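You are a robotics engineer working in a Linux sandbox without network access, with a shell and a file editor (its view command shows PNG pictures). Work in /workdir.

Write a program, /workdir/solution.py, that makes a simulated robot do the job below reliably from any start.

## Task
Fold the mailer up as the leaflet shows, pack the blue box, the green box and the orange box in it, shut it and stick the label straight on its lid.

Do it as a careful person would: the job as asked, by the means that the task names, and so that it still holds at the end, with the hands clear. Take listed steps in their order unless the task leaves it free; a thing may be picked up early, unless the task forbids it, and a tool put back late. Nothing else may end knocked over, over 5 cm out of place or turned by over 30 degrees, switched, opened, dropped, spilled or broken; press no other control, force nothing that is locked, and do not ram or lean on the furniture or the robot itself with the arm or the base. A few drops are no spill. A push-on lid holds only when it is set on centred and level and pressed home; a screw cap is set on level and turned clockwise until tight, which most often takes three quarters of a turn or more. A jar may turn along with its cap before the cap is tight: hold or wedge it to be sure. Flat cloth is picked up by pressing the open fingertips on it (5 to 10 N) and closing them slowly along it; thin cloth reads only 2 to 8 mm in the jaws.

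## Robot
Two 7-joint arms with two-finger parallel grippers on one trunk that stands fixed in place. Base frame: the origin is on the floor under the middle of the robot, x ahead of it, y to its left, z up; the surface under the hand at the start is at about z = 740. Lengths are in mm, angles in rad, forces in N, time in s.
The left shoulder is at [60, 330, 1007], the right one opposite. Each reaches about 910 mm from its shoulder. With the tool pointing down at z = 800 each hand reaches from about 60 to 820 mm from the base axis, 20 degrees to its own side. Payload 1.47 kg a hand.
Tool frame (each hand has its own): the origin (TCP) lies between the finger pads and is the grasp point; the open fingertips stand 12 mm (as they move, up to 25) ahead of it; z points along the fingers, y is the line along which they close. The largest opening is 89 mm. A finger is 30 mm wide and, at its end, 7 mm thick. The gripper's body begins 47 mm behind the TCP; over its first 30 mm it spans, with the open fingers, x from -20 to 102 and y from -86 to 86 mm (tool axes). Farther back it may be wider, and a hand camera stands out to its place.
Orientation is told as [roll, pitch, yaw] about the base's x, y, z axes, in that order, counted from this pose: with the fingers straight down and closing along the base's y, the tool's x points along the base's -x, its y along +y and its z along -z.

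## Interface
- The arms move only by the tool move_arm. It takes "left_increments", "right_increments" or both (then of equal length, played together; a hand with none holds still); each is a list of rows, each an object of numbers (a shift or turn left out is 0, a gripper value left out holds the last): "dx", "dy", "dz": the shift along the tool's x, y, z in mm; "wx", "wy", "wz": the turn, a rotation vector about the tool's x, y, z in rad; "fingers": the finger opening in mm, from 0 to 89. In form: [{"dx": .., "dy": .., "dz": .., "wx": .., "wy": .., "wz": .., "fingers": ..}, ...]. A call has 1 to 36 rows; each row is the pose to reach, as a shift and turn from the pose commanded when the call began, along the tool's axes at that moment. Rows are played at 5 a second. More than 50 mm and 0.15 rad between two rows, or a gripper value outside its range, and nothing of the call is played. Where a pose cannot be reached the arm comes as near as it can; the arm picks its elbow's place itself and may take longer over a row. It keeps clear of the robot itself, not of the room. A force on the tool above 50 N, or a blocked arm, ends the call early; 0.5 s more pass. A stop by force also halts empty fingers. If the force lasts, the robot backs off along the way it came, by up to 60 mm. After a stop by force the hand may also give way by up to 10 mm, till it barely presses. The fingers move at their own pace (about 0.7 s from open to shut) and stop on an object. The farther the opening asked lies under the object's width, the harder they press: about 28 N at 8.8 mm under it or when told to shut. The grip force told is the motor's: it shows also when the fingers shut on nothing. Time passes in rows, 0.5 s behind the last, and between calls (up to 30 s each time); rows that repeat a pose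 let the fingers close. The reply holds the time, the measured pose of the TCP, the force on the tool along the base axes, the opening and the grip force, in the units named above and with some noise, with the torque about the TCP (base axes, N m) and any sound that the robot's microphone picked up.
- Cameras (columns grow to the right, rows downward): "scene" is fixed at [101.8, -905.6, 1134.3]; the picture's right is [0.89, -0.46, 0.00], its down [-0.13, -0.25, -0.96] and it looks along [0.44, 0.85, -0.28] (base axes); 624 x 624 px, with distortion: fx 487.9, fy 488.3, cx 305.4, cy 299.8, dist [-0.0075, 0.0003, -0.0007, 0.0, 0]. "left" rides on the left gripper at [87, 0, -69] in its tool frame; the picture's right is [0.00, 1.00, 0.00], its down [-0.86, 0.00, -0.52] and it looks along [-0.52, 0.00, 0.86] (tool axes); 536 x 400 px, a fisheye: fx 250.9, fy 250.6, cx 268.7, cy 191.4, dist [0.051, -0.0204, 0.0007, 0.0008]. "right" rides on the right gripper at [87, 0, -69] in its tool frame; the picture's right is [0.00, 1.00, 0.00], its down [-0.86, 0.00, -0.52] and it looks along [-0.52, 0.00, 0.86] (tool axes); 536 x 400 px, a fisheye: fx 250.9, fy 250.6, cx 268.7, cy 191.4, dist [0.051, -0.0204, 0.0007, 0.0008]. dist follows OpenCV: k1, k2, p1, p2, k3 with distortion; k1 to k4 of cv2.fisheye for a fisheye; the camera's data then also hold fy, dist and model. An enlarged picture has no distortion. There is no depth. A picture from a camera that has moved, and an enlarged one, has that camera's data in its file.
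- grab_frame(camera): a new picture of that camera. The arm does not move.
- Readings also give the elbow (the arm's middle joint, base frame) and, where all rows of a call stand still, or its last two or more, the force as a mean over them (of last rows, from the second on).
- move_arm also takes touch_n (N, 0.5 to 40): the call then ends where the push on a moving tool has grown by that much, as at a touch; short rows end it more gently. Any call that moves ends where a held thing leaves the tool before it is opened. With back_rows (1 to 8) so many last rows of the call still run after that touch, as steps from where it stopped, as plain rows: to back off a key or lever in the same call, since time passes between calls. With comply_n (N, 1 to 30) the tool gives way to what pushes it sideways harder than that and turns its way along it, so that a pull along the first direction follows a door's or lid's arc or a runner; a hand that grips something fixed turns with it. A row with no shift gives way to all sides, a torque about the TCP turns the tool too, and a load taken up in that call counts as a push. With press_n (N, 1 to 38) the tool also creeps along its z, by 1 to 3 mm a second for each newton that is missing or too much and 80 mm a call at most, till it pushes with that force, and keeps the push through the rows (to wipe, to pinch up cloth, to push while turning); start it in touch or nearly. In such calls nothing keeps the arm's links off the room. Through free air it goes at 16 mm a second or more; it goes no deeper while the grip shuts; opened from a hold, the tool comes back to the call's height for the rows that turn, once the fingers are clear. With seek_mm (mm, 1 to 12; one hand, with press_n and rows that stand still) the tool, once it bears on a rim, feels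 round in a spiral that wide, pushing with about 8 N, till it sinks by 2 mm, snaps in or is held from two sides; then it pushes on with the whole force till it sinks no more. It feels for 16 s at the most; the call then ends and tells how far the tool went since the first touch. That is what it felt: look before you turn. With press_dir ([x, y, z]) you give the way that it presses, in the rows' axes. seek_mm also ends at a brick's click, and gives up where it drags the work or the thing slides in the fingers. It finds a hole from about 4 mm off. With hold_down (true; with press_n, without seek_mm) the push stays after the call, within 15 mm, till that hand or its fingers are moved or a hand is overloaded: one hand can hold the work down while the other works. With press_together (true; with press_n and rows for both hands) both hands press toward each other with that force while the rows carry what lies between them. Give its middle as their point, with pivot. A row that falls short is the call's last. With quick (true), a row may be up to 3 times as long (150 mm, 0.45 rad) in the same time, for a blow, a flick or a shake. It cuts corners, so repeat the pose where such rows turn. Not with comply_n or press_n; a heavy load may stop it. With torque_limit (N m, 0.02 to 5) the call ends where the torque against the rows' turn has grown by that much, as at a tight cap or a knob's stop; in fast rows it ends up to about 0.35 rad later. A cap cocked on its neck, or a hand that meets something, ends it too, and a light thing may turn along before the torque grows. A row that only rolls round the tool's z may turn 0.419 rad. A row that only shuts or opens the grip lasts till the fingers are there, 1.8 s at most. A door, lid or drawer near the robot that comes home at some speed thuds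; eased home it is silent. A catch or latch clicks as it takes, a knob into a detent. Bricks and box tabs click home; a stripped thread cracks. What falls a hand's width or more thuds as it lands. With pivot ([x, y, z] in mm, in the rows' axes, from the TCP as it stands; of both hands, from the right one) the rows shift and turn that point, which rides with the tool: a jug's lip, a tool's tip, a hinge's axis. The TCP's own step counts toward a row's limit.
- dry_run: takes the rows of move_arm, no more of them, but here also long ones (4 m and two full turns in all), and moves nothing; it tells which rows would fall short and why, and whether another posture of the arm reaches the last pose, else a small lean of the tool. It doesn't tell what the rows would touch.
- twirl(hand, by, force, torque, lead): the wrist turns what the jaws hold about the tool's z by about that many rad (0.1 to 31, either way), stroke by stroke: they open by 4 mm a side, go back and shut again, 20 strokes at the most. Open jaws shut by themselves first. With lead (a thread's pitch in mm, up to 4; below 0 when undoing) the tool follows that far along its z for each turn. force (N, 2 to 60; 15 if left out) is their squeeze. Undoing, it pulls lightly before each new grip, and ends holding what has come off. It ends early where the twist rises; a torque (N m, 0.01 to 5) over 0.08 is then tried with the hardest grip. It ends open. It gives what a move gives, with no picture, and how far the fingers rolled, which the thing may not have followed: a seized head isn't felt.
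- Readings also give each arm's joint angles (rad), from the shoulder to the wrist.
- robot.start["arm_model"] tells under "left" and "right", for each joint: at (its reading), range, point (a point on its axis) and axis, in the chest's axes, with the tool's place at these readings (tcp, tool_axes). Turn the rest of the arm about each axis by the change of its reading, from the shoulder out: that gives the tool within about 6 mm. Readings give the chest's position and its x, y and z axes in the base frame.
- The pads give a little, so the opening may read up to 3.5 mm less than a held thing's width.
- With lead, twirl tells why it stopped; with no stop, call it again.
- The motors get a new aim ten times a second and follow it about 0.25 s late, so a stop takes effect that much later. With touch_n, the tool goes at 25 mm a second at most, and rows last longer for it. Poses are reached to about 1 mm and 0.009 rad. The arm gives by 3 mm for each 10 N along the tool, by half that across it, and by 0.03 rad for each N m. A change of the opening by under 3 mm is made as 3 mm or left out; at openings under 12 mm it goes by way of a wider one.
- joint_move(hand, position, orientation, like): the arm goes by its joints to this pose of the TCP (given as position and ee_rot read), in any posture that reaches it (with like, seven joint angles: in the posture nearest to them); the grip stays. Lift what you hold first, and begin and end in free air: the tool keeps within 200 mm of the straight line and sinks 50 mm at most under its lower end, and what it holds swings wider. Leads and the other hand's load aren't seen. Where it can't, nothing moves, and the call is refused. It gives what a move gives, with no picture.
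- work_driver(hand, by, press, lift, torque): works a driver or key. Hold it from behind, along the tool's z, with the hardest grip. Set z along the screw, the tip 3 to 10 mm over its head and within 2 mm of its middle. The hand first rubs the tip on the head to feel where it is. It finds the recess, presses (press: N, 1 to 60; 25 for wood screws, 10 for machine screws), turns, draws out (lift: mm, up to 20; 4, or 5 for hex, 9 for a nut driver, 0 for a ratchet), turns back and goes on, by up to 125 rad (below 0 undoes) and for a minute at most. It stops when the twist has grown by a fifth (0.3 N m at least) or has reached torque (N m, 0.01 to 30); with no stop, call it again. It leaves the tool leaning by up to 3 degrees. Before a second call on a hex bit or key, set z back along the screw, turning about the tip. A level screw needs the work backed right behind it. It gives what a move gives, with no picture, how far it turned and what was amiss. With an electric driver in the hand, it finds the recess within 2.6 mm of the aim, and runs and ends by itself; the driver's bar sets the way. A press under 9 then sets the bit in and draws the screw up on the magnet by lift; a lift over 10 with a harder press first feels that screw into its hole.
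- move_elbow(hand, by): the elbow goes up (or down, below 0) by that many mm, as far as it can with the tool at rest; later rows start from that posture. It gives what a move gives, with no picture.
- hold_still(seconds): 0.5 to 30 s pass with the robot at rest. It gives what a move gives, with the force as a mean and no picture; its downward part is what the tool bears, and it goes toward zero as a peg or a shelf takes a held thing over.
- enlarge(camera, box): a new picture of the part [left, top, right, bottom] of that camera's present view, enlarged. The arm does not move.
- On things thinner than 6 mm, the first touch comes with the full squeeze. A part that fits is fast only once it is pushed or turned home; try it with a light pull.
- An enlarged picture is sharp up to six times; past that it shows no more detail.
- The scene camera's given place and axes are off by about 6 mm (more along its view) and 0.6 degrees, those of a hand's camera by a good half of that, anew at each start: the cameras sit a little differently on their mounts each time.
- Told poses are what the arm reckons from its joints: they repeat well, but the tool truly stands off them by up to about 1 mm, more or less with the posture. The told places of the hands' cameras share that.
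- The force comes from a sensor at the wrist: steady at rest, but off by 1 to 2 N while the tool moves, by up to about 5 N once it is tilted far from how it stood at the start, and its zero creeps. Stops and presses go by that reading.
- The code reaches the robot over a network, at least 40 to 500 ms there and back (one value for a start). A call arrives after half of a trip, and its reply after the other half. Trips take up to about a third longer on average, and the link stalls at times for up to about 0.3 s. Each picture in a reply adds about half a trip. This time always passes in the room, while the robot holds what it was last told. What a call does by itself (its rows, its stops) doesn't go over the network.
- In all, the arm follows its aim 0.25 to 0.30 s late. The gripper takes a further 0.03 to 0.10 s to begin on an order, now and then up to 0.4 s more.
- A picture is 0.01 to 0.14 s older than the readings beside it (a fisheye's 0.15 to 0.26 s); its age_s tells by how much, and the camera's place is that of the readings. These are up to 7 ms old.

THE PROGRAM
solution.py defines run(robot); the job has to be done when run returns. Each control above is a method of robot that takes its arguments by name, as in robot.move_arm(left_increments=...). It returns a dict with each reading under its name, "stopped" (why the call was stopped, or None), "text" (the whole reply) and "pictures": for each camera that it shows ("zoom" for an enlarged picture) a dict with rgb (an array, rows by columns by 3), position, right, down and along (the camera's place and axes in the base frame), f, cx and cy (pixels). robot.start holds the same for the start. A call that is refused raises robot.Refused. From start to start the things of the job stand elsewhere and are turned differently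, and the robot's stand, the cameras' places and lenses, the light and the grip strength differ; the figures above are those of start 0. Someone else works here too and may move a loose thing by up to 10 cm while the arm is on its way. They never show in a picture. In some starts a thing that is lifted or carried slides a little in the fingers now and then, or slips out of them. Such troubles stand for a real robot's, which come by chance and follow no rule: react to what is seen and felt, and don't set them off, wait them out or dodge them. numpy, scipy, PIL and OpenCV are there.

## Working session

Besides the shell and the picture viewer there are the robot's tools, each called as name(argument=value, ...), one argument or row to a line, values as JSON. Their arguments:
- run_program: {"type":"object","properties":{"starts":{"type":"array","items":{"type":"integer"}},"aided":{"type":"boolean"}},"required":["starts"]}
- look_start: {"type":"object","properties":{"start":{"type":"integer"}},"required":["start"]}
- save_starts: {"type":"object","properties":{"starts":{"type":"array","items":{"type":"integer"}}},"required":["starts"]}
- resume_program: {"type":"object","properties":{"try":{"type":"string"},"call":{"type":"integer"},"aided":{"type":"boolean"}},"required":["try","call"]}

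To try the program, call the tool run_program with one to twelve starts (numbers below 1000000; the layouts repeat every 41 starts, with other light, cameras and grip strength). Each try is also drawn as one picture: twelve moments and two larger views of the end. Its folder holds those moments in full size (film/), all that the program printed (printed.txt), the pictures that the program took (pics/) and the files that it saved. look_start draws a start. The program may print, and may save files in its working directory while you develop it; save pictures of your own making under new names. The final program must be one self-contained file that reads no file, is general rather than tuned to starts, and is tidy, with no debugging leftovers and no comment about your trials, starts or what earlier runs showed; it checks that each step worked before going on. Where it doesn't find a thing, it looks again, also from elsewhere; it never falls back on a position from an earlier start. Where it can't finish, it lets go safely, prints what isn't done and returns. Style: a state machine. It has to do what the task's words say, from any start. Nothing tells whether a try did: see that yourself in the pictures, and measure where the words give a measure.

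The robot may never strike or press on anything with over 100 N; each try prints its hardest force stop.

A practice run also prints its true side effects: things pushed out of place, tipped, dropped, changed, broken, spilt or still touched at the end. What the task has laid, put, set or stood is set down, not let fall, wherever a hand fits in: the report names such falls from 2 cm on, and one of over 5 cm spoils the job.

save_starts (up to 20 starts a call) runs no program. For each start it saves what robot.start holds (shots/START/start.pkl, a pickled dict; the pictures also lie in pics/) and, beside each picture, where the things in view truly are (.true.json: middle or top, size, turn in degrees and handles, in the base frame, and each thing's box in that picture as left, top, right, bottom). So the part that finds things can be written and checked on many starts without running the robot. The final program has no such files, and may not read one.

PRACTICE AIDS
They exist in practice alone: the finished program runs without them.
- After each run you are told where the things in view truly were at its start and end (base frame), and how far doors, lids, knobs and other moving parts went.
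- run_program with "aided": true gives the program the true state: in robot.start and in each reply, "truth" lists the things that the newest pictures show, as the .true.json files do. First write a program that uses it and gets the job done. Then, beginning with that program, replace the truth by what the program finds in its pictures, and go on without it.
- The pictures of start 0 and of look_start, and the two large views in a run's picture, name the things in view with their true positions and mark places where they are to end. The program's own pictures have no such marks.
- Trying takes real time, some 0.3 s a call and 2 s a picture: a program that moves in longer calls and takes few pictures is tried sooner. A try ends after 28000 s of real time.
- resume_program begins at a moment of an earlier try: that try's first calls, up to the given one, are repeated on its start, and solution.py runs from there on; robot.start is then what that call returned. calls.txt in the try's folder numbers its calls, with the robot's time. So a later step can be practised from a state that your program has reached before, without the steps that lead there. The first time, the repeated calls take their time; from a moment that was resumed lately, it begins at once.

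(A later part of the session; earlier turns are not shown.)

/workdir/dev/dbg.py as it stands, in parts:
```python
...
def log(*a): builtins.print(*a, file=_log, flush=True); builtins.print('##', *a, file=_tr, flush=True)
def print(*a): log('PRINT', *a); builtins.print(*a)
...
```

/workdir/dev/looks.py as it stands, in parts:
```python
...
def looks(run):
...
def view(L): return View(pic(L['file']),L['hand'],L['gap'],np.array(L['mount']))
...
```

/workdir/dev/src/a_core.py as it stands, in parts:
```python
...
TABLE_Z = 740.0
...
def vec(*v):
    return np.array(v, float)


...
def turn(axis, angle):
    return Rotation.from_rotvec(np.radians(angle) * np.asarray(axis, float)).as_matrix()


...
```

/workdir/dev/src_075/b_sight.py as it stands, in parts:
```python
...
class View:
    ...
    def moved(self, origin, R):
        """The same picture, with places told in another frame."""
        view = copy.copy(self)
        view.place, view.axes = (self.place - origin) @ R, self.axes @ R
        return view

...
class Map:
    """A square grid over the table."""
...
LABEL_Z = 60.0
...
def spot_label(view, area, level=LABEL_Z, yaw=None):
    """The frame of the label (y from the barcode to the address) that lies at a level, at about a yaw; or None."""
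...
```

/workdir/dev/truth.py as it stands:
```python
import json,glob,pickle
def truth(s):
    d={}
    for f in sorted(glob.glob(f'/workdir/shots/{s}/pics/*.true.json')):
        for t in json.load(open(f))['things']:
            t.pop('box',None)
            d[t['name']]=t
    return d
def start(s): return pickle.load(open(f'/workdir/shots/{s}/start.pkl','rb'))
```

run_program(
  starts=[1057,1058,1059,1060,1061,1062,1063,1064,1066,1067,1068,1069],
  aided=true,
)

```text
start 1057: the program ran to its end; ended at 1458 s after 681 calls; force stops 0; side effects: none; picture: runs/078_start1057/film.png
truly, at the start (base frame, mm): mailer middle [549.0, -23.0, 741.0], turned -63.0 degrees; blue box middle [645.0, 281.0, 748.0], turned 117.0 degrees; mailer inside top [553.0, -21.0, 743.0], turned -63.0 degrees; green box middle [344.0, 53.0, 748.0], turned 63.0 degrees; orange box middle [360.0, 294.0, 748.0], turned 121.0 degrees; label middle [412.0, -359.0, 800.0], turned -93.0 degrees; mailer right front ear middle [523.0, -162.0, 741.0], turned to -0.0 degrees (shut 90.0, open 0.0); mailer front wall middle [472.0, -62.0, 741.0], turned to 0.0 degrees (shut 90.0, open 0.0); label feeder middle [460.0, -362.0, 775.0], turned -93.0 degrees; mailer right outer wall middle [607.0, -138.0, 741.0], turned to -0.0 degrees (shut 90.0, open 0.0); mailer left inner wall middle [456.0, 161.0, 741.0], turned to -0.0 degrees (shut 90.0, open 0.0); mailer right wall top middle [625.0, -173.0, 741.0], turned to -0.0 degrees (shut 90.0, open 0.0); mailer left front ear middle [422.0, 39.0, 741.0], turned to -0.0 degrees (shut 90.0, open 0.0); mailer left wall top middle [473.0, 127.0, 741.0], turned to -0.0 degrees (shut 90.0, open 0.0); mailer right inner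 wall middle [642.0, -207.0, 741.0], turned to -0.0 degrees (shut 90.0, open 0.0); mailer left outer wall middle [491.0, 92.0, 741.0], turned to -0.0 degrees (shut 90.0, open 0.0)
truly, at the end (base frame, mm): mailer middle [462.0, 32.0, 741.0], turned -90.0 degrees; label middle [457.0, 12.0, 812.0], turned -91.0 degrees; label feeder middle [460.0, -362.0, 775.0], turned -93.0 degrees; mailer left wall top middle [462.0, 122.0, 813.0], turned to 87.8 degrees (shut 90.0, open 0.0)
truly, parts that move: mailer right front ear turns from 90 (shut) to 0 (open) degrees: -0 at the start, -6.5 to 161.4 on the way, 89.5 at the end; mailer front wall turns from 90 (shut) to 0 (open) degrees: 0 at the start, 0 to 138.2 on the way, 89.3 at the end; mailer right outer wall turns from 90 (shut) to 0 (open) degrees: -0 at the start, -0 to 90.4 on the way, 89.6 at the end; mailer left inner wall turns from 90 (shut) to 0 (open) degrees: -0 at the start, -0 to 109.5 on the way, 91.6 at the end; mailer right wall top turns from 90 (shut) to 0 (open) degrees: -0 at the start, -0 to 90.1 on the way, 89.2 at the end; mailer left front ear turns from 90 (shut) to 0 (open) degrees: -0 at the start, -6.5 to 158 on the way, 89.5 at the end; mailer left wall top turns from 90 (shut) to 0 (open) degrees: -0 at the start, -0 to 91.1 on the way, 87.8 at the end; mailer right inner wall turns from 90 (shut) to 0 (open) degrees: -0 at the start, -0 to 110.5 on the way, 90.2 at the end

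start 1058: the program ran to its end; ended at 1557 s after 677 calls; force stops 0; side effects: none; picture: runs/078_start1058/film.png
truly, at the start (base frame, mm): mailer middle [470.0, -177.0, 741.0], turned -47.0 degrees; blue box middle [578.0, 205.0, 748.0], turned -61.0 degrees; mailer inside top [473.0, -174.0, 743.0], turned -47.0 degrees; green box middle [410.0, 358.0, 748.0], turned 58.0 degrees; orange box middle [468.0, 179.0, 748.0], turned -13.0 degrees; label middle [368.0, -401.0, 800.0], turned -115.0 degrees; mailer front wall middle [407.0, -236.0, 741.0], turned to 0.0 degrees (shut 90.0, open 0.0); mailer left front ear middle [331.0, -154.0, 741.0], turned to -0.0 degrees (shut 90.0, open 0.0); mailer left outer wall middle [382.0, -83.0, 741.0], turned to -0.0 degrees (shut 90.0, open 0.0); mailer back wall middle [534.0, -117.0, 741.0], turned to -0.0 degrees (shut 90.0, open 0.0); mailer left wall top middle [355.0, -55.0, 741.0], turned to -0.0 degrees (shut 90.0, open 0.0); mailer left back ear middle [455.0, -36.0, 741.0], turned to 0.0 degrees (shut 90.0, open 0.0); mailer left lid wing middle [521.0, 20.0, 741.0], turned to 0.0 degrees (shut 90.0, open 0.0); mailer right front ear middle [486.0, -317.0, 741.0], turned to -0.0 degrees (shut 90.0, open 0.0); mailer right outer wall middle [559.0, -270.0, 741.0], turned to -0.0 degrees (shut 90.0, open 0.0); mailer left inner wall middle [329.0, -27.0, 741.0], turned to -0.0 degrees (shut 90.0, open 0.0)
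truly, at the end (base frame, mm): mailer middle [457.0, 26.0, 741.0], turned -91.0 degrees; label middle [457.0, 7.0, 812.0], turned -92.0 degrees; label feeder middle [412.0, -421.0, 775.0], turned -115.0 degrees; mailer left wall top middle [459.0, 117.0, 813.0], turned to 87.0 degrees (shut 90.0, open 0.0)
truly, parts that move: mailer front wall turns from 90 (shut) to 0 (open) degrees: 0 at the start, 0 to 138.9 on the way, 89.3 at the end; mailer left front ear turns from 90 (shut) to 0 (open) degrees: -0 at the start, -7.8 to 159.6 on the way, 89.5 at the end; mailer left outer wall turns from 90 (shut) to 0 (open) degrees: -0 at the start, -0 to 90.3 on the way, 89.6 at the end; mailer back wall turns from 90 (shut) to 0 (open) degrees: -0 at the start, -0.1 to 91.1 on the way, 91.1 at the end; mailer left wall top turns from 90 (shut) to 0 (open) degrees: -0 at the start, -0 to 90.9 on the way, 87 at the end; mailer left back ear turns from 90 (shut) to 0 (open) degrees: 0 at the start, 0 to 166.9 on the way, 89.5 at the end; mailer left lid wing turns from 90 (shut) to 0 (open) degrees: 0 at the start, 0 to 167.8 on the way, 93.9 at the end; mailer right front ear turns from 90 (shut) to 0 (open) degrees: -0 at the start, -7.8 to 157.6 on the way, 89.5 at the end

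start 1059: the program ran to its end; ended at 1642 s after 675 calls; force stops 0; side effects: none; picture: runs/078_start1059/film.png
truly, at the start (base frame, mm): mailer middle [345.0, -142.0, 741.0], turned -101.0 degrees; blue box middle [398.0, 222.0, 748.0], turned -37.0 degrees; mailer inside top [349.0, -143.0, 743.0], turned -101.0 degrees; green box middle [508.0, 75.0, 748.0], turned -166.0 degrees; orange box middle [627.0, 263.0, 748.0], turned -43.0 degrees; label middle [390.0, -419.0, 800.0], turned -123.0 degrees; mailer left inner wall middle [385.0, 59.0, 741.0], turned to -0.0 degrees (shut 90.0, open 0.0); mailer right back ear middle [407.0, -269.0, 741.0], turned to 0.0 degrees (shut 90.0, open 0.0); mailer back wall middle [431.0, -159.0, 741.0], turned to -0.0 degrees (shut 90.0, open 0.0); mailer left wall top middle [377.0, 22.0, 741.0], turned to -0.0 degrees (shut 90.0, open 0.0); mailer right outer wall middle [320.0, -269.0, 741.0], turned to -0.0 degrees (shut 90.0, open 0.0); mailer right lid wing middle [493.0, -281.0, 741.0], turned to 0.0 degrees (shut 90.0, open 0.0); mailer lid middle [514.0, -175.0, 741.0], turned to -0.0 degrees (shut 90.0, open 0.0); mailer right wall top middle [313.0, -307.0, 741.0], turned to -0.0 degrees (shut 90.0, open 0.0); mailer left outer wall middle [370.0, -16.0, 741.0], turned to -0.0 degrees (shut 90.0, open 0.0); mailer right inner wall middle [306.0, -344.0, 741.0], turned to -0.0 degrees (shut 90.0, open 0.0)
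truly, at the end (base frame, mm): mailer middle [461.0, 24.0, 741.0], turned -90.0 degrees; label middle [462.0, 3.0, 812.0], turned -91.0 degrees; label feeder middle [431.0, -445.0, 775.0], turned -123.0 degrees; mailer leaflet middle [653.0, -499.0, 873.0], turned -87.0 degrees; mailer left wall top middle [461.0, 114.0, 813.0], turned to 87.7 degrees (shut 90.0, open 0.0)
truly, parts that move: mailer left inner wall turns from 90 (shut) to 0 (open) degrees: -0 at the start, -0 to 110.1 on the way, 91.7 at the end; mailer right back ear turns from 90 (shut) to 0 (open) degrees: 0 at the start, 0 to 165.2 on the way, 89.5 at the end; mailer back wall turns from 90 (shut) to 0 (open) degrees: -0 at the start, -0.1 to 91.1 on the way, 91.1 at the end; mailer left wall top turns from 90 (shut) to 0 (open) degrees: -0 at the start, -0 to 91.5 on the way, 87.7 at the end; mailer right outer wall turns from 90 (shut) to 0 (open) degrees: -0 at the start, -0 to 90.4 on the way, 89.6 at the end; mailer right lid wing turns from 90 (shut) to 0 (open) degrees: 0 at the start, 0 to 166.3 on the way, 93.3 at the end; mailer lid turns from 90 (shut) to 0 (open) degrees: -0 at the start, -4.1 to 91.5 on the way, 91.5 at the end; mailer right wall top turns from 90 (shut) to 0 (open) degrees: -0 at the start, -0 to 87.5 on the way, 85.8 at the end

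start 1060: the program ran to its end; ended at 1463 s after 683 calls; force stops 0; side effects: none; picture: runs/078_start1060/film.png
truly, at the start (base frame, mm): mailer middle [450.0, -102.0, 741.0], turned -95.0 degrees; blue box middle [602.0, 192.0, 748.0], turned 128.0 degrees; mailer inside top [454.0, -103.0, 743.0], turned -95.0 degrees; green box middle [546.0, 394.0, 748.0], turned -85.0 degrees; orange box middle [361.0, 298.0, 748.0], turned 57.0 degrees; label middle [617.0, -434.0, 800.0], turned -63.0 degrees; mailer right outer wall middle [439.0, -231.0, 741.0], turned to -0.0 degrees (shut 90.0, open 0.0); mailer front wall middle [363.0, -95.0, 741.0], turned to 0.0 degrees (shut 90.0, open 0.0); mailer right front ear middle [355.0, -207.0, 741.0], turned to -0.0 degrees (shut 90.0, open 0.0); mailer back wall middle [537.0, -110.0, 741.0], turned to -0.0 degrees (shut 90.0, open 0.0); mailer right back ear middle [525.0, -222.0, 741.0], turned to 0.0 degrees (shut 90.0, open 0.0); mailer right wall top middle [435.0, -270.0, 741.0], turned to -0.0 degrees (shut 90.0, open 0.0); mailer right inner wall middle [432.0, -307.0, 741.0], turned to -0.0 degrees (shut 90.0, open 0.0); mailer left outer wall middle [461.0, 26.0, 741.0], turned to -0.0 degrees (shut 90.0, open 0.0); mailer left front ear middle [374.0, 17.0, 741.0], turned to -0.0 degrees (shut 90.0, open 0.0); mailer lid middle [621.0, -117.0, 741.0], turned to -0.0 degrees (shut 90.0, open 0.0)
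truly, at the end (base frame, mm): mailer middle [461.0, 28.0, 741.0], turned -90.0 degrees; label middle [460.0, 9.0, 812.0], turned -91.0 degrees; mailer left wall top middle [461.0, 118.0, 813.0], turned to 89.9 degrees (shut 90.0, open 0.0)
truly, parts that move: mailer right outer wall turns from 90 (shut) to 0 (open) degrees: -0 at the start, -0 to 90.4 on the way, 89.6 at the end; mailer front wall turns from 90 (shut) to 0 (open) degrees: 0 at the start, 0 to 138.8 on the way, 89.3 at the end; mailer right front ear turns from 90 (shut) to 0 (open) degrees: -0 at the start, -7.6 to 162.6 on the way, 89.5 at the end; mailer back wall turns from 90 (shut) to 0 (open) degrees: -0 at the start, -0.1 to 91.1 on the way, 91.1 at the end; mailer right back ear turns from 90 (shut) to 0 (open) degrees: 0 at the start, 0 to 166.4 on the way, 89.5 at the end; mailer right wall top turns from 90 (shut) to 0 (open) degrees: -0 at the start, -0 to 90.8 on the way, 89.5 at the end; mailer right inner wall turns from 90 (shut) to 0 (open) degrees: -0 at the start, -0 to 109.9 on the way, 89.9 at the end; mailer left outer wall turns from 90 (shut) to 0 (open) degrees: -0 at the start, -0 to 90.3 on the way, 89.6 at the end

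start 1061: the program ran to its end; ended at 1362 s after 677 calls; force stops 0; side effects: none; picture: runs/078_start1061/film.png
truly, at the start (base frame, mm): mailer middle [585.0, -248.0, 741.0], turned 45.0 degrees; blue box middle [689.0, 151.0, 748.0], turned 88.0 degrees; mailer inside top [582.0, -246.0, 743.0], turned 45.0 degrees; green box middle [580.0, 241.0, 748.0], turned 154.0 degrees; orange box middle [485.0, 51.0, 748.0], turned 16.0 degrees; label middle [520.0, -445.0, 800.0], turned -108.0 degrees; mailer left lid wing middle [387.0, -204.0, 741.0], turned to 0.0 degrees (shut 90.0, open 0.0); mailer left back ear middle [445.0, -268.0, 741.0], turned to 0.0 degrees (shut 90.0, open 0.0); mailer lid middle [462.0, -127.0, 741.0], turned to -0.0 degrees (shut 90.0, open 0.0); mailer tuck flap middle [404.0, -69.0, 741.0], turned to -0.0 degrees (shut 90.0, open 0.0); mailer back wall middle [523.0, -187.0, 741.0], turned to -0.0 degrees (shut 90.0, open 0.0); mailer left outer wall middle [494.0, -340.0, 741.0], turned to -0.0 degrees (shut 90.0, open 0.0); mailer left wall top middle [466.0, -368.0, 741.0], turned to -0.0 degrees (shut 90.0, open 0.0); mailer left inner wall middle [440.0, -394.0, 741.0], turned to -0.0 degrees (shut 90.0, open 0.0); mailer right lid wing middle [539.0, -51.0, 741.0], turned to 0.0 degrees (shut 90.0, open 0.0); mailer right back ear middle [603.0, -108.0, 741.0], turned to 0.0 degrees (shut 90.0, open 0.0)
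truly, at the end (base frame, mm): mailer middle [457.0, 32.0, 741.0], turned -90.0 degrees; label middle [454.0, 13.0, 812.0], turned -92.0 degrees; label feeder middle [566.0, -460.0, 775.0], turned -108.0 degrees; mailer left wall top middle [458.0, 122.0, 813.0], turned to 88.3 degrees (shut 90.0, open 0.0)
truly, parts that move: mailer left lid wing turns from 90 (shut) to 0 (open) degrees: 0 at the start, 0 to 169.4 on the way, 94.3 at the end; mailer left back ear turns from 90 (shut) to 0 (open) degrees: 0 at the start, 0 to 165 on the way, 89.5 at the end; mailer lid turns from 90 (shut) to 0 (open) degrees: -0 at the start, -4.4 to 91.5 on the way, 91.5 at the end; mailer tuck flap turns from 90 (shut) to 0 (open) degrees: -0 at the start, -35.5 to 116.6 on the way, 88.1 at the end; mailer back wall turns from 90 (shut) to 0 (open) degrees: -0 at the start, -0.4 to 91.1 on the way, 91.1 at the end; mailer left outer wall turns from 90 (shut) to 0 (open) degrees: -0 at the start, -0 to 90.3 on the way, 89.6 at the end; mailer left wall top turns from 90 (shut) to 0 (open) degrees: -0 at the start, -0.1 to 91.9 on the way, 88.3 at the end; mailer left inner wall turns from 90 (shut) to 0 (open) degrees: -0 at the start, -0 to 109.1 on the way, 91.1 at the end

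start 1062: the program ran to its end; ended at 1463 s after 676 calls; force stops 0; side effects: none; picture: runs/078_start1062/film.png
truly, at the start (base frame, mm): mailer middle [450.0, 59.0, 741.0], turned -104.0 degrees; blue box middle [406.0, 349.0, 748.0], turned -68.0 degrees; mailer inside top [454.0, 58.0, 743.0], turned -104.0 degrees; green box middle [530.0, 344.0, 748.0], turned 32.0 degrees; orange box middle [718.0, 190.0, 748.0], turned -42.0 degrees; label middle [567.0, -165.0, 800.0], turned -94.0 degrees; mailer left inner wall middle [498.0, 259.0, 741.0], turned to -0.0 degrees (shut 90.0, open 0.0); mailer right outer wall middle [420.0, -67.0, 741.0], turned to -0.0 degrees (shut 90.0, open 0.0); mailer right wall top middle [411.0, -105.0, 741.0], turned to -0.0 degrees (shut 90.0, open 0.0); mailer right back ear middle [507.0, -71.0, 741.0], turned to 0.0 degrees (shut 90.0, open 0.0); mailer left wall top middle [489.0, 222.0, 741.0], turned to -0.0 degrees (shut 90.0, open 0.0); mailer right inner wall middle [402.0, -141.0, 741.0], turned to -0.0 degrees (shut 90.0, open 0.0); mailer left front ear middle [393.0, 188.0, 741.0], turned to -0.0 degrees (shut 90.0, open 0.0); mailer left outer wall middle [480.0, 184.0, 741.0], turned to -0.0 degrees (shut 90.0, open 0.0); mailer right front ear middle [340.0, -31.0, 741.0], turned to -0.0 degrees (shut 90.0, open 0.0); mailer right lid wing middle [592.0, -87.0, 741.0], turned to 0.0 degrees (shut 90.0, open 0.0)
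truly, at the end (base frame, mm): mailer middle [459.0, 62.0, 741.0], turned -91.0 degrees; label middle [459.0, 43.0, 812.0], turned -93.0 degrees; mailer left wall top middle [460.0, 153.0, 813.0], turned to 88.4 degrees (shut 90.0, open 0.0); mailer left outer wall middle [460.0, 156.0, 777.0], turned to 89.6 degrees (shut 90.0, open 0.0); mailer left inner wall middle [460.0, 149.0, 778.0], turned to 91.0 degrees (shut 90.0, open 0.0)
truly, parts that move: mailer left inner wall turns from 90 (shut) to 0 (open) degrees: -0 at the start, -0 to 110.2 on the way, 91 at the end; mailer right outer wall turns from 90 (shut) to 0 (open) degrees: -0 at the start, -0 to 90.4 on the way, 89.6 at the end; mailer right wall top turns from 90 (shut) to 0 (open) degrees: -0 at the start, -0 to 88.3 on the way, 86.5 at the end; mailer right back ear turns from 90 (shut) to 0 (open) degrees: 0 at the start, 0 to 167.1 on the way, 89.5 at the end; mailer left wall top turns from 90 (shut) to 0 (open) degrees: -0 at the start, -0 to 91.4 on the way, 88.4 at the end; mailer right inner wall turns from 90 (shut) to 0 (open) degrees: -0 at the start, -0 to 110.3 on the way, 92.9 at the end; mailer left front ear turns from 90 (shut) to 0 (open) degrees: -0 at the start, -8.7 to 161.9 on the way, 89.5 at the end; mailer left outer wall turns from 90 (shut) to 0 (open) degrees: -0 at the start, -0 to 90.3 on the way, 89.6 at the end

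start 1063: the program ran to its end; ended at 1522 s after 687 calls; force stops 0; side effects: none; picture: runs/078_start1063/film.png
truly, at the start (base frame, mm): mailer middle [464.0, -34.0, 741.0], turned -50.0 degrees; blue box middle [453.0, 292.0, 748.0], turned 109.0 degrees; mailer inside top [467.0, -32.0, 743.0], turned -50.0 degrees; green box middle [579.0, 244.0, 748.0], turned 21.0 degrees; orange box middle [314.0, 209.0, 748.0], turned 148.0 degrees; label middle [422.0, -353.0, 800.0], turned -124.0 degrees; mailer left lid wing middle [527.0, 159.0, 741.0], turned to 0.0 degrees (shut 90.0, open 0.0); mailer left back ear middle [458.0, 107.0, 741.0], turned to 0.0 degrees (shut 90.0, open 0.0); mailer right front ear middle [471.0, -176.0, 741.0], turned to -0.0 degrees (shut 90.0, open 0.0); mailer front wall middle [398.0, -90.0, 741.0], turned to 0.0 degrees (shut 90.0, open 0.0); mailer lid middle [597.0, 76.0, 741.0], turned to -0.0 degrees (shut 90.0, open 0.0); mailer left wall top middle [357.0, 94.0, 741.0], turned to -0.0 degrees (shut 90.0, open 0.0); mailer left inner wall middle [332.0, 123.0, 741.0], turned to -0.0 degrees (shut 90.0, open 0.0); mailer left outer wall middle [382.0, 65.0, 741.0], turned to -0.0 degrees (shut 90.0, open 0.0); mailer tuck flap middle [659.0, 129.0, 741.0], turned to -0.0 degrees (shut 90.0, open 0.0); mailer right outer wall middle [547.0, -133.0, 741.0], turned to -0.0 degrees (shut 90.0, open 0.0)
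truly, at the end (base frame, mm): mailer middle [460.0, 28.0, 741.0], turned -90.0 degrees; label middle [460.0, 8.0, 812.0], turned -91.0 degrees; label feeder middle [463.0, -380.0, 775.0], turned -124.0 degrees; mailer left wall top middle [459.0, 118.0, 813.0], turned to 87.4 degrees (shut 90.0, open 0.0)
truly, parts that move: mailer left lid wing turns from 90 (shut) to 0 (open) degrees: 0 at the start, 0 to 168.3 on the way, 94 at the end; mailer left back ear turns from 90 (shut) to 0 (open) degrees: 0 at the start, 0 to 166.9 on the way, 89.5 at the end; mailer right front ear turns from 90 (shut) to 0 (open) degrees: -0 at the start, -8.6 to 160.9 on the way, 89.5 at the end; mailer front wall turns from 90 (shut) to 0 (open) degrees: 0 at the start, 0 to 139.2 on the way, 89.3 at the end; mailer lid turns from 90 (shut) to 0 (open) degrees: -0 at the start, -4.5 to 91.5 on the way, 91.5 at the end; mailer left wall top turns from 90 (shut) to 0 (open) degrees: -0 at the start, -0 to 90.5 on the way, 87.4 at the end; mailer left inner wall turns from 90 (shut) to 0 (open) degrees: -0 at the start, -0 to 110.4 on the way, 92.1 at the end; mailer left outer wall turns from 90 (shut) to 0 (open) degrees: -0 at the start, -0 to 90.3 on the way, 89.6 at the end

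start 1064: the program ran to its end; ended at 1413 s after 676 calls; force stops 0; side effects: none; picture: runs/078_start1064/film.png
truly, at the start (base frame, mm): mailer middle [379.0, -92.0, 741.0], turned -65.0 degrees; blue box middle [345.0, 207.0, 748.0], turned 50.0 degrees; mailer inside top [382.0, -91.0, 743.0], turned -65.0 degrees; green box middle [519.0, 248.0, 748.0], turned -148.0 degrees; orange box middle [696.0, 100.0, 748.0], turned -151.0 degrees; label middle [528.0, -329.0, 800.0], turned -76.0 degrees; mailer right outer wall middle [433.0, -209.0, 741.0], turned to -0.0 degrees (shut 90.0, open 0.0); mailer right back ear middle [503.0, -159.0, 741.0], turned to 0.0 degrees (shut 90.0, open 0.0); mailer right wall top middle [449.0, -245.0, 741.0], turned to -0.0 degrees (shut 90.0, open 0.0); mailer left lid wing middle [489.0, 78.0, 741.0], turned to 0.0 degrees (shut 90.0, open 0.0); mailer back wall middle [458.0, -56.0, 741.0], turned to -0.0 degrees (shut 90.0, open 0.0); mailer right front ear middle [348.0, -230.0, 741.0], turned to -0.0 degrees (shut 90.0, open 0.0); mailer right inner wall middle [465.0, -279.0, 741.0], turned to -0.0 degrees (shut 90.0, open 0.0); mailer front wall middle [300.0, -129.0, 741.0], turned to 0.0 degrees (shut 90.0, open 0.0); mailer left back ear middle [409.0, 46.0, 741.0], turned to 0.0 degrees (shut 90.0, open 0.0); mailer right lid wing middle [580.0, -119.0, 741.0], turned to 0.0 degrees (shut 90.0, open 0.0)
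truly, at the end (base frame, mm): mailer middle [458.0, 32.0, 741.0], turned -90.0 degrees; label middle [458.0, 13.0, 812.0], turned -92.0 degrees; label feeder middle [575.0, -318.0, 775.0], turned -76.0 degrees; mailer left wall top middle [459.0, 123.0, 813.0], turned to 88.1 degrees (shut 90.0, open 0.0)
truly, parts that move: mailer right outer wall turns from 90 (shut) to 0 (open) degrees: -0 at the start, -0 to 90.4 on the way, 89.6 at the end; mailer right back ear turns from 90 (shut) to 0 (open) degrees: 0 at the start, 0 to 170.2 on the way, 90 at the end; mailer right wall top turns from 90 (shut) to 0 (open) degrees: -0 at the start, -0 to 89.6 on the way, 88.1 at the end; mailer left lid wing turns from 90 (shut) to 0 (open) degrees: 0 at the start, 0 to 168.1 on the way, 93.8 at the end; mailer back wall turns from 90 (shut) to 0 (open) degrees: -0 at the start, -0.1 to 91.1 on the way, 91.1 at the end; mailer right front ear turns from 90 (shut) to 0 (open) degrees: -0 at the start, -8.8 to 160.6 on the way, 89.5 at the end; mailer right inner wall turns from 90 (shut) to 0 (open) degrees: -0 at the start, -0 to 109.8 on the way, 91.3 at the end; mailer front wall turns from 90 (shut) to 0 (open) degrees: 0 at the start, 0 to 139.4 on the way, 89.3 at the end

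start 1066: the program ran to its end; ended at 1388 s after 679 calls; force stops 0; side effects: none; picture: runs/078_start1066/film.png
truly, at the start (base frame, mm): mailer middle [548.0, 49.0, 741.0], turned -75.0 degrees; blue box middle [349.0, 196.0, 748.0], turned -137.0 degrees; mailer inside top [551.0, 50.0, 743.0], turned -75.0 degrees; green box middle [393.0, 336.0, 748.0], turned 143.0 degrees; orange box middle [633.0, 289.0, 748.0], turned -100.0 degrees; label middle [330.0, -302.0, 800.0], turned -73.0 degrees; mailer right front ear middle [495.0, -82.0, 741.0], turned to -0.0 degrees (shut 90.0, open 0.0); mailer front wall middle [464.0, 26.0, 741.0], turned to 0.0 degrees (shut 90.0, open 0.0); mailer right outer wall middle [582.0, -75.0, 741.0], turned to -0.0 degrees (shut 90.0, open 0.0); mailer right wall top middle [592.0, -113.0, 741.0], turned to -0.0 degrees (shut 90.0, open 0.0); mailer right inner wall middle [602.0, -149.0, 741.0], turned to -0.0 degrees (shut 90.0, open 0.0); label feeder middle [376.0, -288.0, 775.0], turned -73.0 degrees; mailer right back ear middle [660.0, -37.0, 741.0], turned to 0.0 degrees (shut 90.0, open 0.0); mailer left front ear middle [435.0, 135.0, 741.0], turned to -0.0 degrees (shut 90.0, open 0.0); mailer back wall middle [632.0, 72.0, 741.0], turned to -0.0 degrees (shut 90.0, open 0.0); mailer left outer wall middle [514.0, 174.0, 741.0], turned to -0.0 degrees (shut 90.0, open 0.0)
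truly, at the end (base frame, mm): mailer middle [459.0, 27.0, 741.0], turned -90.0 degrees; label middle [457.0, 7.0, 812.0], turned -91.0 degrees; label feeder middle [376.0, -288.0, 775.0], turned -73.0 degrees; mailer left wall top middle [458.0, 117.0, 813.0], turned to 85.9 degrees (shut 90.0, open 0.0)
truly, parts that move: mailer right front ear turns from 90 (shut) to 0 (open) degrees: -0 at the start, -6.9 to 159.3 on the way, 89.5 at the end; mailer front wall turns from 90 (shut) to 0 (open) degrees: 0 at the start, 0 to 138.4 on the way, 89.3 at the end; mailer right outer wall turns from 90 (shut) to 0 (open) degrees: -0 at the start, -0 to 90.4 on the way, 89.6 at the end; mailer right wall top turns from 90 (shut) to 0 (open) degrees: -0 at the start, -0 to 85.1 on the way, 84.3 at the end; mailer right inner wall turns from 90 (shut) to 0 (open) degrees: -0 at the start, -0 to 110.4 on the way, 95 at the end; mailer right back ear turns from 90 (shut) to 0 (open) degrees: 0 at the start, 0 to 165.3 on the way, 89.5 at the end; mailer left front ear turns from 90 (shut) to 0 (open) degrees: -0 at the start, -6.9 to 162.3 on the way, 89.5 at the end; mailer back wall turns from 90 (shut) to 0 (open) degrees: -0 at the start, -0.1 to 91.1 on the way, 91.1 at the end

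start 1067: the program ran to its end; ended at 1499 s after 695 calls; force stops 0; side effects: none; picture: runs/078_start1067/film.png
truly, at the start (base frame, mm): mailer middle [494.0, -115.0, 741.0], turned -33.0 degrees; blue box middle [450.0, 351.0, 748.0], turned 19.0 degrees; mailer inside top [496.0, -112.0, 743.0], turned -33.0 degrees; green box middle [568.0, 275.0, 748.0], turned 18.0 degrees; orange box middle [408.0, 198.0, 748.0], turned -169.0 degrees; label middle [446.0, -440.0, 800.0], turned -70.0 degrees; mailer front wall middle [447.0, -188.0, 741.0], turned to 0.0 degrees (shut 90.0, open 0.0); mailer left front ear middle [353.0, -126.0, 741.0], turned to -0.0 degrees (shut 90.0, open 0.0); mailer right front ear middle [543.0, -248.0, 741.0], turned to -0.0 degrees (shut 90.0, open 0.0); mailer left lid wing middle [496.0, 87.0, 741.0], turned to 0.0 degrees (shut 90.0, open 0.0); mailer left outer wall middle [386.0, -46.0, 741.0], turned to -0.0 degrees (shut 90.0, open 0.0); label feeder middle [491.0, -423.0, 775.0], turned -70.0 degrees; mailer right outer wall middle [603.0, -185.0, 741.0], turned to -0.0 degrees (shut 90.0, open 0.0); mailer left back ear middle [445.0, 18.0, 741.0], turned to 0.0 degrees (shut 90.0, open 0.0); mailer left wall top middle [353.0, -25.0, 741.0], turned to -0.0 degrees (shut 90.0, open 0.0); mailer back wall middle [541.0, -42.0, 741.0], turned to -0.0 degrees (shut 90.0, open 0.0)
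truly, at the end (base frame, mm): mailer middle [458.0, 33.0, 741.0], turned -91.0 degrees; label middle [457.0, 12.0, 812.0], turned -92.0 degrees; label feeder middle [491.0, -423.0, 775.0], turned -70.0 degrees; mailer left wall top middle [459.0, 123.0, 813.0], turned to 87.3 degrees (shut 90.0, open 0.0)
truly, parts that move: mailer front wall turns from 90 (shut) to 0 (open) degrees: 0 at the start, 0 to 138.8 on the way, 89.3 at the end; mailer left front ear turns from 90 (shut) to 0 (open) degrees: -0 at the start, -7.7 to 158.4 on the way, 89.5 at the end; mailer right front ear turns from 90 (shut) to 0 (open) degrees: -0 at the start, -7.7 to 161 on the way, 89.5 at the end; mailer left lid wing turns from 90 (shut) to 0 (open) degrees: 0 at the start, 0 to 168.7 on the way, 94.1 at the end; mailer left outer wall turns from 90 (shut) to 0 (open) degrees: -0 at the start, -0 to 90.3 on the way, 89.6 at the end; mailer right outer wall turns from 90 (shut) to 0 (open) degrees: -0 at the start, -0 to 90.3 on the way, 89.6 at the end; mailer left back ear turns from 90 (shut) to 0 (open) degrees: 0 at the start, 0 to 165.9 on the way, 89.5 at the end; mailer left wall top turns from 90 (shut) to 0 (open) degrees: -0 at the start, -0 to 90.5 on the way, 87.3 at the end
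Trying to make room: the orange box has slipped from the fingers.

start 1068: the program ran to its end; ended at 1676 s after 715 calls; force stops 0; side effects: none; picture: runs/078_start1068/film.png
truly, at the start (base frame, mm): mailer middle [397.0, 21.0, 741.0], turned -94.0 degrees; blue box middle [382.0, 446.0, 748.0], turned 178.0 degrees; mailer inside top [401.0, 20.0, 743.0], turned -94.0 degrees; green box middle [332.0, 324.0, 748.0], turned 17.0 degrees; orange box middle [476.0, 324.0, 748.0], turned 42.0 degrees; label middle [483.0, -234.0, 800.0], turned -122.0 degrees; mailer right back ear middle [474.0, -98.0, 741.0], turned to 0.0 degrees (shut 90.0, open 0.0); mailer back wall middle [484.0, 15.0, 741.0], turned to -0.0 degrees (shut 90.0, open 0.0); mailer right outer wall middle [388.0, -108.0, 741.0], turned to -0.0 degrees (shut 90.0, open 0.0); mailer right lid wing middle [560.0, -99.0, 741.0], turned to 0.0 degrees (shut 90.0, open 0.0); mailer right wall top middle [385.0, -147.0, 741.0], turned to -0.0 degrees (shut 90.0, open 0.0); mailer lid middle [569.0, 9.0, 741.0], turned to -0.0 degrees (shut 90.0, open 0.0); mailer right inner wall middle [382.0, -184.0, 741.0], turned to -0.0 degrees (shut 90.0, open 0.0); mailer right front ear middle [303.0, -86.0, 741.0], turned to -0.0 degrees (shut 90.0, open 0.0); mailer front wall middle [310.0, 27.0, 741.0], turned to 0.0 degrees (shut 90.0, open 0.0); mailer left inner wall middle [411.0, 226.0, 741.0], turned to -0.0 degrees (shut 90.0, open 0.0)
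truly, at the end (base frame, mm): mailer middle [457.0, 31.0, 741.0], turned -91.0 degrees; label middle [456.0, 10.0, 812.0], turned -92.0 degrees; label feeder middle [524.0, -259.0, 775.0], turned -122.0 degrees; mailer left wall top middle [458.0, 121.0, 813.0], turned to 89.8 degrees (shut 90.0, open 0.0)
truly, parts that move: mailer right back ear turns from 90 (shut) to 0 (open) degrees: 0 at the start, 0 to 166.9 on the way, 89.5 at the end; mailer back wall turns from 90 (shut) to 0 (open) degrees: -0 at the start, -0.1 to 91.1 on the way, 91.1 at the end; mailer right outer wall turns from 90 (shut) to 0 (open) degrees: -0 at the start, -0 to 90.4 on the way, 89.6 at the end; mailer right lid wing turns from 90 (shut) to 0 (open) degrees: 0 at the start, 0 to 166.4 on the way, 93.3 at the end; mailer right wall top turns from 90 (shut) to 0 (open) degrees: -0 at the start, -0 to 88.8 on the way, 87 at the end; mailer lid turns from 90 (shut) to 0 (open) degrees: -0 at the start, -4.1 to 91.5 on the way, 91.5 at the end; mailer right inner wall turns from 90 (shut) to 0 (open) degrees: -0 at the start, -0 to 110.1 on the way, 92.4 at the end; mailer right front ear turns from 90 (shut) to 0 (open) degrees: -0 at the start, -7.2 to 162 on the way, 89.5 at the end
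Trying to make room: the green box has slipped from the fingers.

start 1069: the program ran to its end; ended at 1401 s after 686 calls; force stops 0; side effects: none; picture: runs/078_start1069/film.png
truly, at the start (base frame, mm): mailer middle [378.0, -86.0, 741.0], turned -112.0 degrees; blue box middle [590.0, 234.0, 748.0], turned -171.0 degrees; mailer inside top [382.0, -88.0, 743.0], turned -112.0 degrees; green box middle [375.0, 220.0, 748.0], turned -152.0 degrees; orange box middle [395.0, 314.0, 748.0], turned 23.0 degrees; label middle [566.0, -366.0, 800.0], turned -68.0 degrees; mailer right lid wing middle [497.0, -250.0, 741.0], turned to 0.0 degrees (shut 90.0, open 0.0); mailer lid middle [538.0, -150.0, 741.0], turned to -0.0 degrees (shut 90.0, open 0.0); mailer tuck flap middle [614.0, -181.0, 741.0], turned to -0.0 degrees (shut 90.0, open 0.0); mailer right back ear middle [415.0, -223.0, 741.0], turned to 0.0 degrees (shut 90.0, open 0.0); mailer back wall middle [459.0, -119.0, 741.0], turned to -0.0 degrees (shut 90.0, open 0.0); label feeder middle [611.0, -347.0, 775.0], turned -68.0 degrees; mailer left inner wall middle [455.0, 105.0, 741.0], turned to -0.0 degrees (shut 90.0, open 0.0); mailer left lid wing middle [578.0, -50.0, 741.0], turned to 0.0 degrees (shut 90.0, open 0.0); mailer right outer wall middle [330.0, -206.0, 741.0], turned to -0.0 degrees (shut 90.0, open 0.0); mailer left back ear middle [500.0, -13.0, 741.0], turned to 0.0 degrees (shut 90.0, open 0.0)
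truly, at the end (base frame, mm): mailer middle [460.0, 28.0, 741.0], turned -91.0 degrees; label middle [461.0, 8.0, 812.0], turned -92.0 degrees; label feeder middle [611.0, -347.0, 775.0], turned -68.0 degrees; mailer left wall top middle [461.0, 118.0, 813.0], turned to 86.1 degrees (shut 90.0, open 0.0)
truly, parts that move: mailer right lid wing turns from 90 (shut) to 0 (open) degrees: 0 at the start, 0 to 165.6 on the way, 92.2 at the end; mailer lid turns from 90 (shut) to 0 (open) degrees: -0 at the start, -3.9 to 91.5 on the way, 91.5 at the end; mailer tuck flap turns from 90 (shut) to 0 (open) degrees: -0 at the start, -35.9 to 117.2 on the way, 88.1 at the end; mailer right back ear turns from 90 (shut) to 0 (open) degrees: 0 at the start, 0 to 165.9 on the way, 89.5 at the end; mailer back wall turns from 90 (shut) to 0 (open) degrees: -0 at the start, -0.1 to 91.1 on the way, 91.1 at the end; mailer left inner wall turns from 90 (shut) to 0 (open) degrees: -0 at the start, -0 to 109.5 on the way, 93.3 at the end; mailer left lid wing turns from 90 (shut) to 0 (open) degrees: 0 at the start, 0 to 166.7 on the way, 92.9 at the end; mailer right outer wall turns from 90 (shut) to 0 (open) degrees: -0 at the start, -0 to 90.4 on the way, 89.6 at the end
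```

```bash
cd /workdir; cat > dev/brief.sh <<'EOF'
#!/bin/bash
# brief.sh RUN : one block per try, only what is out of the ordinary
for d in $(ls -d /workdir/runs/$1_* | sort -V); do echo "== ${d##*/} $(grep END $d/log.txt | sed -E 's/[\x27{}:]//g' | cut -c5-150) $(grep -oE 'rwt=[0-9]+' $d/log.txt | tail -1) Fmax $(grep -oE ' F[0-9]+ ' $d/log.txt | tr -d 'F ' | sort -n | tail -1)"; grep -E "^  |PRINT|Traceback|Error" $d/log.txt | grep -vE "'back':|False False cam|heard: click|  held right|  box #.* True|  look #[0-9]+ True" | cut -c1-${2:-170}; done
EOF
chmod +x dev/brief.sh; dev/brief.sh 078
```

```text
== 078_start1057 t1458 #681 blue [50, 7, 11, 91], green [-52, 8, 11, -90], orange [0, 7, 11, 90], label [20, -5, 72, -1] rwt=89 Fmax 27
== 078_start1058 t1556 #677 blue [53, 8, 11, 92], green [-50, 4, 11, -90], orange [1, 5, 11, -91], label [19, 0, 72, -1] rwt=88 Fmax 27
== 078_start1059 t1641 #675 blue [52, 8, 11, 90], green [-49, 4, 11, 90], orange [1, 4, 11, -89], label [21, 1, 72, -1] rwt=86 Fmax 29
== 078_start1060 t1463 #683 blue [51, 8, 11, -89], green [-51, 5, 11, 91], orange [0, 7, 11, -89], label [19, -1, 72, -1] rwt=90 Fmax 27
== 078_start1061 t1362 #677 blue [49, 7, 11, -90], green [-52, 9, 11, 89], orange [-2, 10, 11, 89], label [19, -3, 72, -2] rwt=94 Fmax 30
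== 078_start1062 t1462 #676 blue [51, 8, 11, -89], green [-52, 8, 11, -90], orange [0, 7, 11, 91], label [19, 0, 72, -2] rwt=86 Fmax 27
== 078_start1063 t1522 #687 blue [52, 7, 11, 91], green [-51, 8, 11, -90], orange [0, 7, 11, -90], label [20, 0, 72, -1] rwt=88 Fmax 28
== 078_start1064 t1413 #676 blue [51, 7, 11, 90], green [-52, 5, 11, 90], orange [-2, 6, 11, -91], label [19, 0, 72, -2] rwt=88 Fmax 28
== 078_start1066 t1388 #679 blue [50, 7, 11, -89], green [-51, 7, 11, 91], orange [-1, 7, 11, -89], label [20, -2, 72, -1] rwt=84 Fmax 28
== 078_start1067 t1499 #695 blue [52, 6, 11, -89], green [-50, 3, 11, 90], orange [1, 4, 11, 90], label [21, -1, 72, -1] rwt=88 Fmax 28
PRINT Trying to make room: the orange box has slipped from the fingers.
== 078_start1068 t1675 #715 blue [52, 7, 11, 90], green [-51, 7, 11, -91], orange [0, 7, 11, -90], label [21, -1, 72, -1] rwt=87 Fmax 28
PRINT Trying to make room: the green box has slipped from the fingers.
== 078_start1069 t1401 #686 blue [52, 8, 11, 92], green [-50, 5, 11, 90], orange [0, 9, 11, 90], label [20, 1, 72, -1] rwt=89 Fmax 26
```

```bash
cd /workdir && cat dev/looks.py; ls dev; ls dev/src/__init__.py dev/src.py 2>&1; cat dev/src.py 2>/dev/null | head -30; grep held runs/078_*/log.txt | cut -c1-150
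```

```text
from src import *
import glob
def looks(run):
    d='/workdir/runs/'+run; P=[]
    for f in sorted(glob.glob(d+'/pics/*.png')):
        if f.endswith(('left.png','right.png')): P.append((np.array(json.load(open(f[:-4]+'.json'))['position'])-TABLE_Z*Z,f))
    out=[]; last=-1
    for l in open(d+'/looks.jsonl'):
        L=json.loads(l); c=[i for i,(p,f) in enumerate(P) if i>last and np.linalg.norm(p-L['place'])<0.02] or [i for i,(p,f) in enumerate(P) if np.linalg.norm(p-L['place'])<0.3]
        if not c: continue
        last=c[0]; L['file']=P[last][1]; out.append(L)
    return out
def view(L): return View(pic(L['file']),L['hand'],L['gap'],np.array(L['mount']))
def tframe(L,n='mailer'): t=L['truth'].get(n); return t and Frame(t[0],t[1],t[3])
brief.sh
cam.py
dbg.py
e1.py
e10.py
e11.py
e12.py
e13.py
e14.py
e15.py
e16.py
e17.py
e18.py
e19.py
e2.py
e20.py
e21.py
e3.py
e4.py
e5.py
e6.py
e7.py
e8.py
e9.py
ed.py
extra_forced_drop.py.txt
g2.py
geo.py
geo0.py
keep.py
kin.py
kin2.py
last.sh
lib0.py
lib1.py
looks.py
m.png
m_r0.png
m_r1.png
m_s0.png
m_s1.png
mk.sh
mock.py
mont.py
o.png
ob.pkl
odd.sh
s1.py
s2.py
s3.py
s4.py
s5.py
s6.py
s7.py
slips.py
src
src.py
src_066
src_069
src_072
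src_075
t1.py
t10.py
t11.py
t12.py
t13.py
t14.py
t15.py
t16.py
t17.py
t18.py
t19.py
t2.py
t20.py
t21.py
t22.py
t23.py
t3.py
t4.py
t5.py
t6.py
t7.py
t8.py
t9.py
truth.py
u1.py
u2.py
u3.py
v1.py
v2.py
v3.py
v4.py
v5.py
v6.py
v7.py
ls: cannot access 'dev/src/__init__.py': No such file or directory
dev/src.py
import glob
def source(): return ''.join(open(f).read() for f in sorted(glob.glob('/workdir/dev/src/*.py')))
exec(source())
import json, pickle, time
from PIL import Image
from truth import truth, start
def pic(path):
    c=json.load(open(path.replace('.png','.json'))); c['rgb']=np.array(Image.open(path).convert('RGB'))
    for k in ('position','right','down','along','dist'): c[k]=np.array(c[k])
    return c
def r1(v): return np.round(np.array(v,float),1).tolist()
def save(ims,cols,path='/workdir/dev/o.png'):
    ims=list(ims)
    while len(ims)%cols: ims.append(ims[0]*0)
    Image.fromarray(np.vstack([np.hstack(ims[i:i+cols]) for i in range(0,len(ims),cols)]).astype(np.uint8)).save(path)
runs/078_start1057/log.txt:  held right seen [-0.7, 2.4] 0.5 true [0.3, 1.0, 57.5] 0.3 grip [-0.9, 0.3, -0.0] [0, 1, 0]
runs/078_start1058/log.txt:  held right seen [0.7, -2.9] 0.5 true [-0.2, -0.9, 57.9] -0.2 grip [0.7, 0.7, -0.0] [-1, 1, 0]
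runs/078_start1059/log.txt:  held right seen [-2.2, -3.9] 1.6 true [-2.3, -1.7, 57.6] 0.5 grip [0.7, 0.7, -0.0] [-1, 1, 0]
runs/078_start1060/log.txt:  held right seen [-0.0, -1.6] 1.4 true [-0.2, -1.6, 57.5] -0.1 grip [-0.9, 0.5, -0.0] [1, 1, 0]
runs/078_start1061/log.txt:  held right seen [0.8, 2.6] 1.9 true [0.7, -0.2, 58.1] 0.9 grip [-0.9, 0.5, -0.0] [1, 1, 0]
runs/078_start1062/log.txt:  held right seen [1.4, 0.0] 0.6 true [0.8, -0.6, 58.1] -0.1 grip [0.0, 1.0, -0.0] [-1, 0, 0]
runs/078_start1063/log.txt:  held right seen [1.4, -2.3] 0.7 true [0.2, -2.1, 57.6] -0.8 grip [0.4, 0.9, -0.0] [-1, 0, 0]
runs/078_start1064/log.txt:  held right seen [1.9, -0.5] 0.9 true [1.4, -0.6, 57.4] -0.1 grip [-0.9, 0.5, -0.0] [1, 1, 0]
runs/078_start1066/log.txt:  held right seen [-1.0, -1.7] 1.4 true [-0.6, -2.0, 58.4] -0.1 grip [-0.9, 0.3, -0.0] [0, 1, 0]
runs/078_start1067/log.txt:  held right seen [1.5, -2.1] 0.6 true [0.8, -1.5, 57.9] -0.7 grip [-0.9, 0.5, -0.0] [1, 1, 0]
runs/078_start1068/log.txt:  held right seen [1.5, -0.5] 0.5 true [0.9, -2.2, 57.5] -1.0 grip [0.0, 1.0, -0.0] [-1, 0, 0]
runs/078_start1069/log.txt:  held right seen [0.5, -2.5] 0.6 true [0.5, -1.1, 58.2] -0.1 grip [-0.9, 0.5, -0.0] [1, 1, 0]
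```

```bash
cd /workdir/dev && cat > u4.py <<'EOF'
from looks import *
import sys
rows=[]
for d in sorted(glob.glob('/workdir/runs/07[68]_*')):
    for L in looks(d.split('/')[-1]):
        if 'held_label' in L['by'] and 'label' in L['truth']:
            v=view(L); x,y,z,yaw=L['truth']['label']; r=[]
            for droop,dz in ((0,2.3),(4,0),(7,0),(10,0)):
                R=turn(Z,yaw)@turn(X,-droop); o=vec(x,y,z-TABLE_Z+dz)-R@(LABEL_Z*Z)
                s=spot_label(v.moved(o,R),Map(-90,90,-90,90,2),yaw=0)
                r.append(list(s) if s else [np.nan]*3)
            rows.append(r); break
rows=np.array(rows); print(np.nanmean(rows,0).round(2)); print(np.nanstd(rows,0).round(2)); print(np.isnan(rows[:,:,0]).sum(0))
EOF
python u4.py
```

```text
[[0.36 2.53 6.25]
 [0.91 3.37 5.91]
 [0.95 3.7  5.22]
 [0.96 3.82 4.8 ]]
[[0.85 3.22 1.69]
 [0.71 3.13 1.53]
 [0.7  2.96 1.2 ]
 [0.66 2.96 1.19]]
[8 6 6 6]
```

```bash
cd /workdir/dev && sed -i 's/rows.append(r); break/rows.append(r); print(d[-8:], L["n"], L["file"][-14:], r1(L["truth"]["label"]), r1(L["place"]), r1(r)); break/' u4.py && python u4.py | head -12; grep -n "held right" -B4 ../runs/078_start1057/trace.txt | cut -c1-200; ls ../runs/078_start1057/pics | tail -20
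```

```text
tart1028 644 s/703_left.png [463.0, 12.0, 891.0, -91.0] [489.6, 75.8, 403.3] [[-0.6, 7.2, 6.6], [0.5, 7.6, 6.2], [0.4, 7.8, 5.9], [0.5, 8.1, 5.6]]
tart1043 663 s/723_left.png [459.0, 8.0, 885.0, -91.0] [483.8, 72.3, 396.6] [[-0.2, 1.1, 4.9], [0.4, 1.5, 4.4], [0.3, 1.8, 4.0], [0.2, 2.1, 3.5]]
tart1047 654 s/712_left.png [464.0, 9.0, 893.0, -92.0] [489.2, 72.2, 404.1] [[0.2, 5.6, 7.0], [0.8, 5.9, 6.5], [0.8, 6.1, 6.1], [0.8, 6.2, 5.7]]
tart1048 672 s/731_left.png [465.0, 8.0, 890.0, -90.0] [487.7, 70.1, 405.7] [[nan, nan, nan], [0.9, 4.5, 6.6], [0.9, 4.9, 6.3], [1.1, 5.2, 6.0]]
tart1049 688 s/748_left.png [460.0, 11.0, 887.0, -91.0] [487.4, 74.0, 398.4] [[1.3, -1.0, 11.1], [2.1, 1.8, 5.3], [2.0, 1.8, 5.2], [1.9, 2.5, 4.4]]
tart1050 628 s/686_left.png [461.0, 7.0, 883.0, -92.0] [487.0, 69.1, 396.3] [[0.6, 0.9, 4.5], [1.2, 1.1, 4.0], [1.2, 0.8, 3.5], [1.2, 0.8, 3.1]]
tart1051 642 s/703_left.png [467.0, 6.0, 894.0, -91.0] [490.9, 70.2, 406.3] [[nan, nan, nan], [nan, nan, nan], [nan, nan, nan], [nan, nan, nan]]
tart1052 664 s/721_left.png [461.0, 7.0, 887.0, -91.0] [486.7, 70.0, 398.7] [[1.6, 0.9, 4.9], [1.7, -2.1, 10.0], [2.0, 1.8, 4.0], [1.9, 2.0, 3.6]]
tart1053 654 s/713_left.png [466.0, 11.0, 893.0, -91.0] [489.9, 73.6, 405.4] [[-0.9, 5.9, 7.4], [-0.1, 6.9, 7.0], [-0.1, 6.9, 6.7], [-0.2, 6.7, 6.2]]
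tart1054 638 s/698_left.png [471.0, 7.0, 896.0, -91.0] [498.0, 70.3, 406.8] [[nan, nan, nan], [nan, nan, nan], [nan, nan, nan], [nan, nan, nan]]
tart1055 640 s/699_left.png [468.0, 9.0, 895.0, -91.0] [490.9, 72.9, 408.2] [[nan, nan, nan], [nan, nan, nan], [nan, nan, nan], [nan, nan, nan]]
tart1056 666 s/728_left.png [468.0, 10.0, 895.0, -91.0] [491.1, 71.5, 407.3] [[nan, nan, nan], [nan, nan, nan], [nan, nan, nan], [nan, nan, nan]]
712-#649 t1374 m stick_label:1856 l p[-416.1, -123.9, 340.1] F[0, 0, -1] g88.8/0 r* p[411.5, -112.5, 318.8] F[-1, 0, 0] g0.4/18
713-#650 t1378 m stick_label:1856 l p[-416.1, -123.8, 340.1] F[0, 0, -1] g88.8/0 r* p[43.2, -20.0, 187.0] F[-1, 0, 0] g0.4/18
714-#651 t1382 m look:1216 l* p[17.4, 11.8, 317.1] F[0, 0, -1] g88.8/0 r p[43.4, -19.8, 186.8] F[-1, 0, 0] g0.4/17
715-#652 t1383 m view:1209 l* p[17.3, 11.7, 317.1] F[0, 0, -1] g88.8/0 r p[43.4, -19.9, 186.8] F[-1, 0, 0] g0.4/18
716:##   held right seen [-0.7, 2.4] 0.5 true [0.3, 1.0, 57.5] 0.3 grip [-0.9, 0.3, -0.0] [0, 1, 0]
684_left.json
684_left.png
685_zoom.json
685_zoom.png
692_right.json
692_right.png
702_zoom.json
702_zoom.png
706_left.json
706_left.png
714_left.json
714_left.png
728_zoom.json
728_zoom.png
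734_left.json
734_left.png
739_left.json
739_left.png
743_zoom.json
743_zoom.png
```

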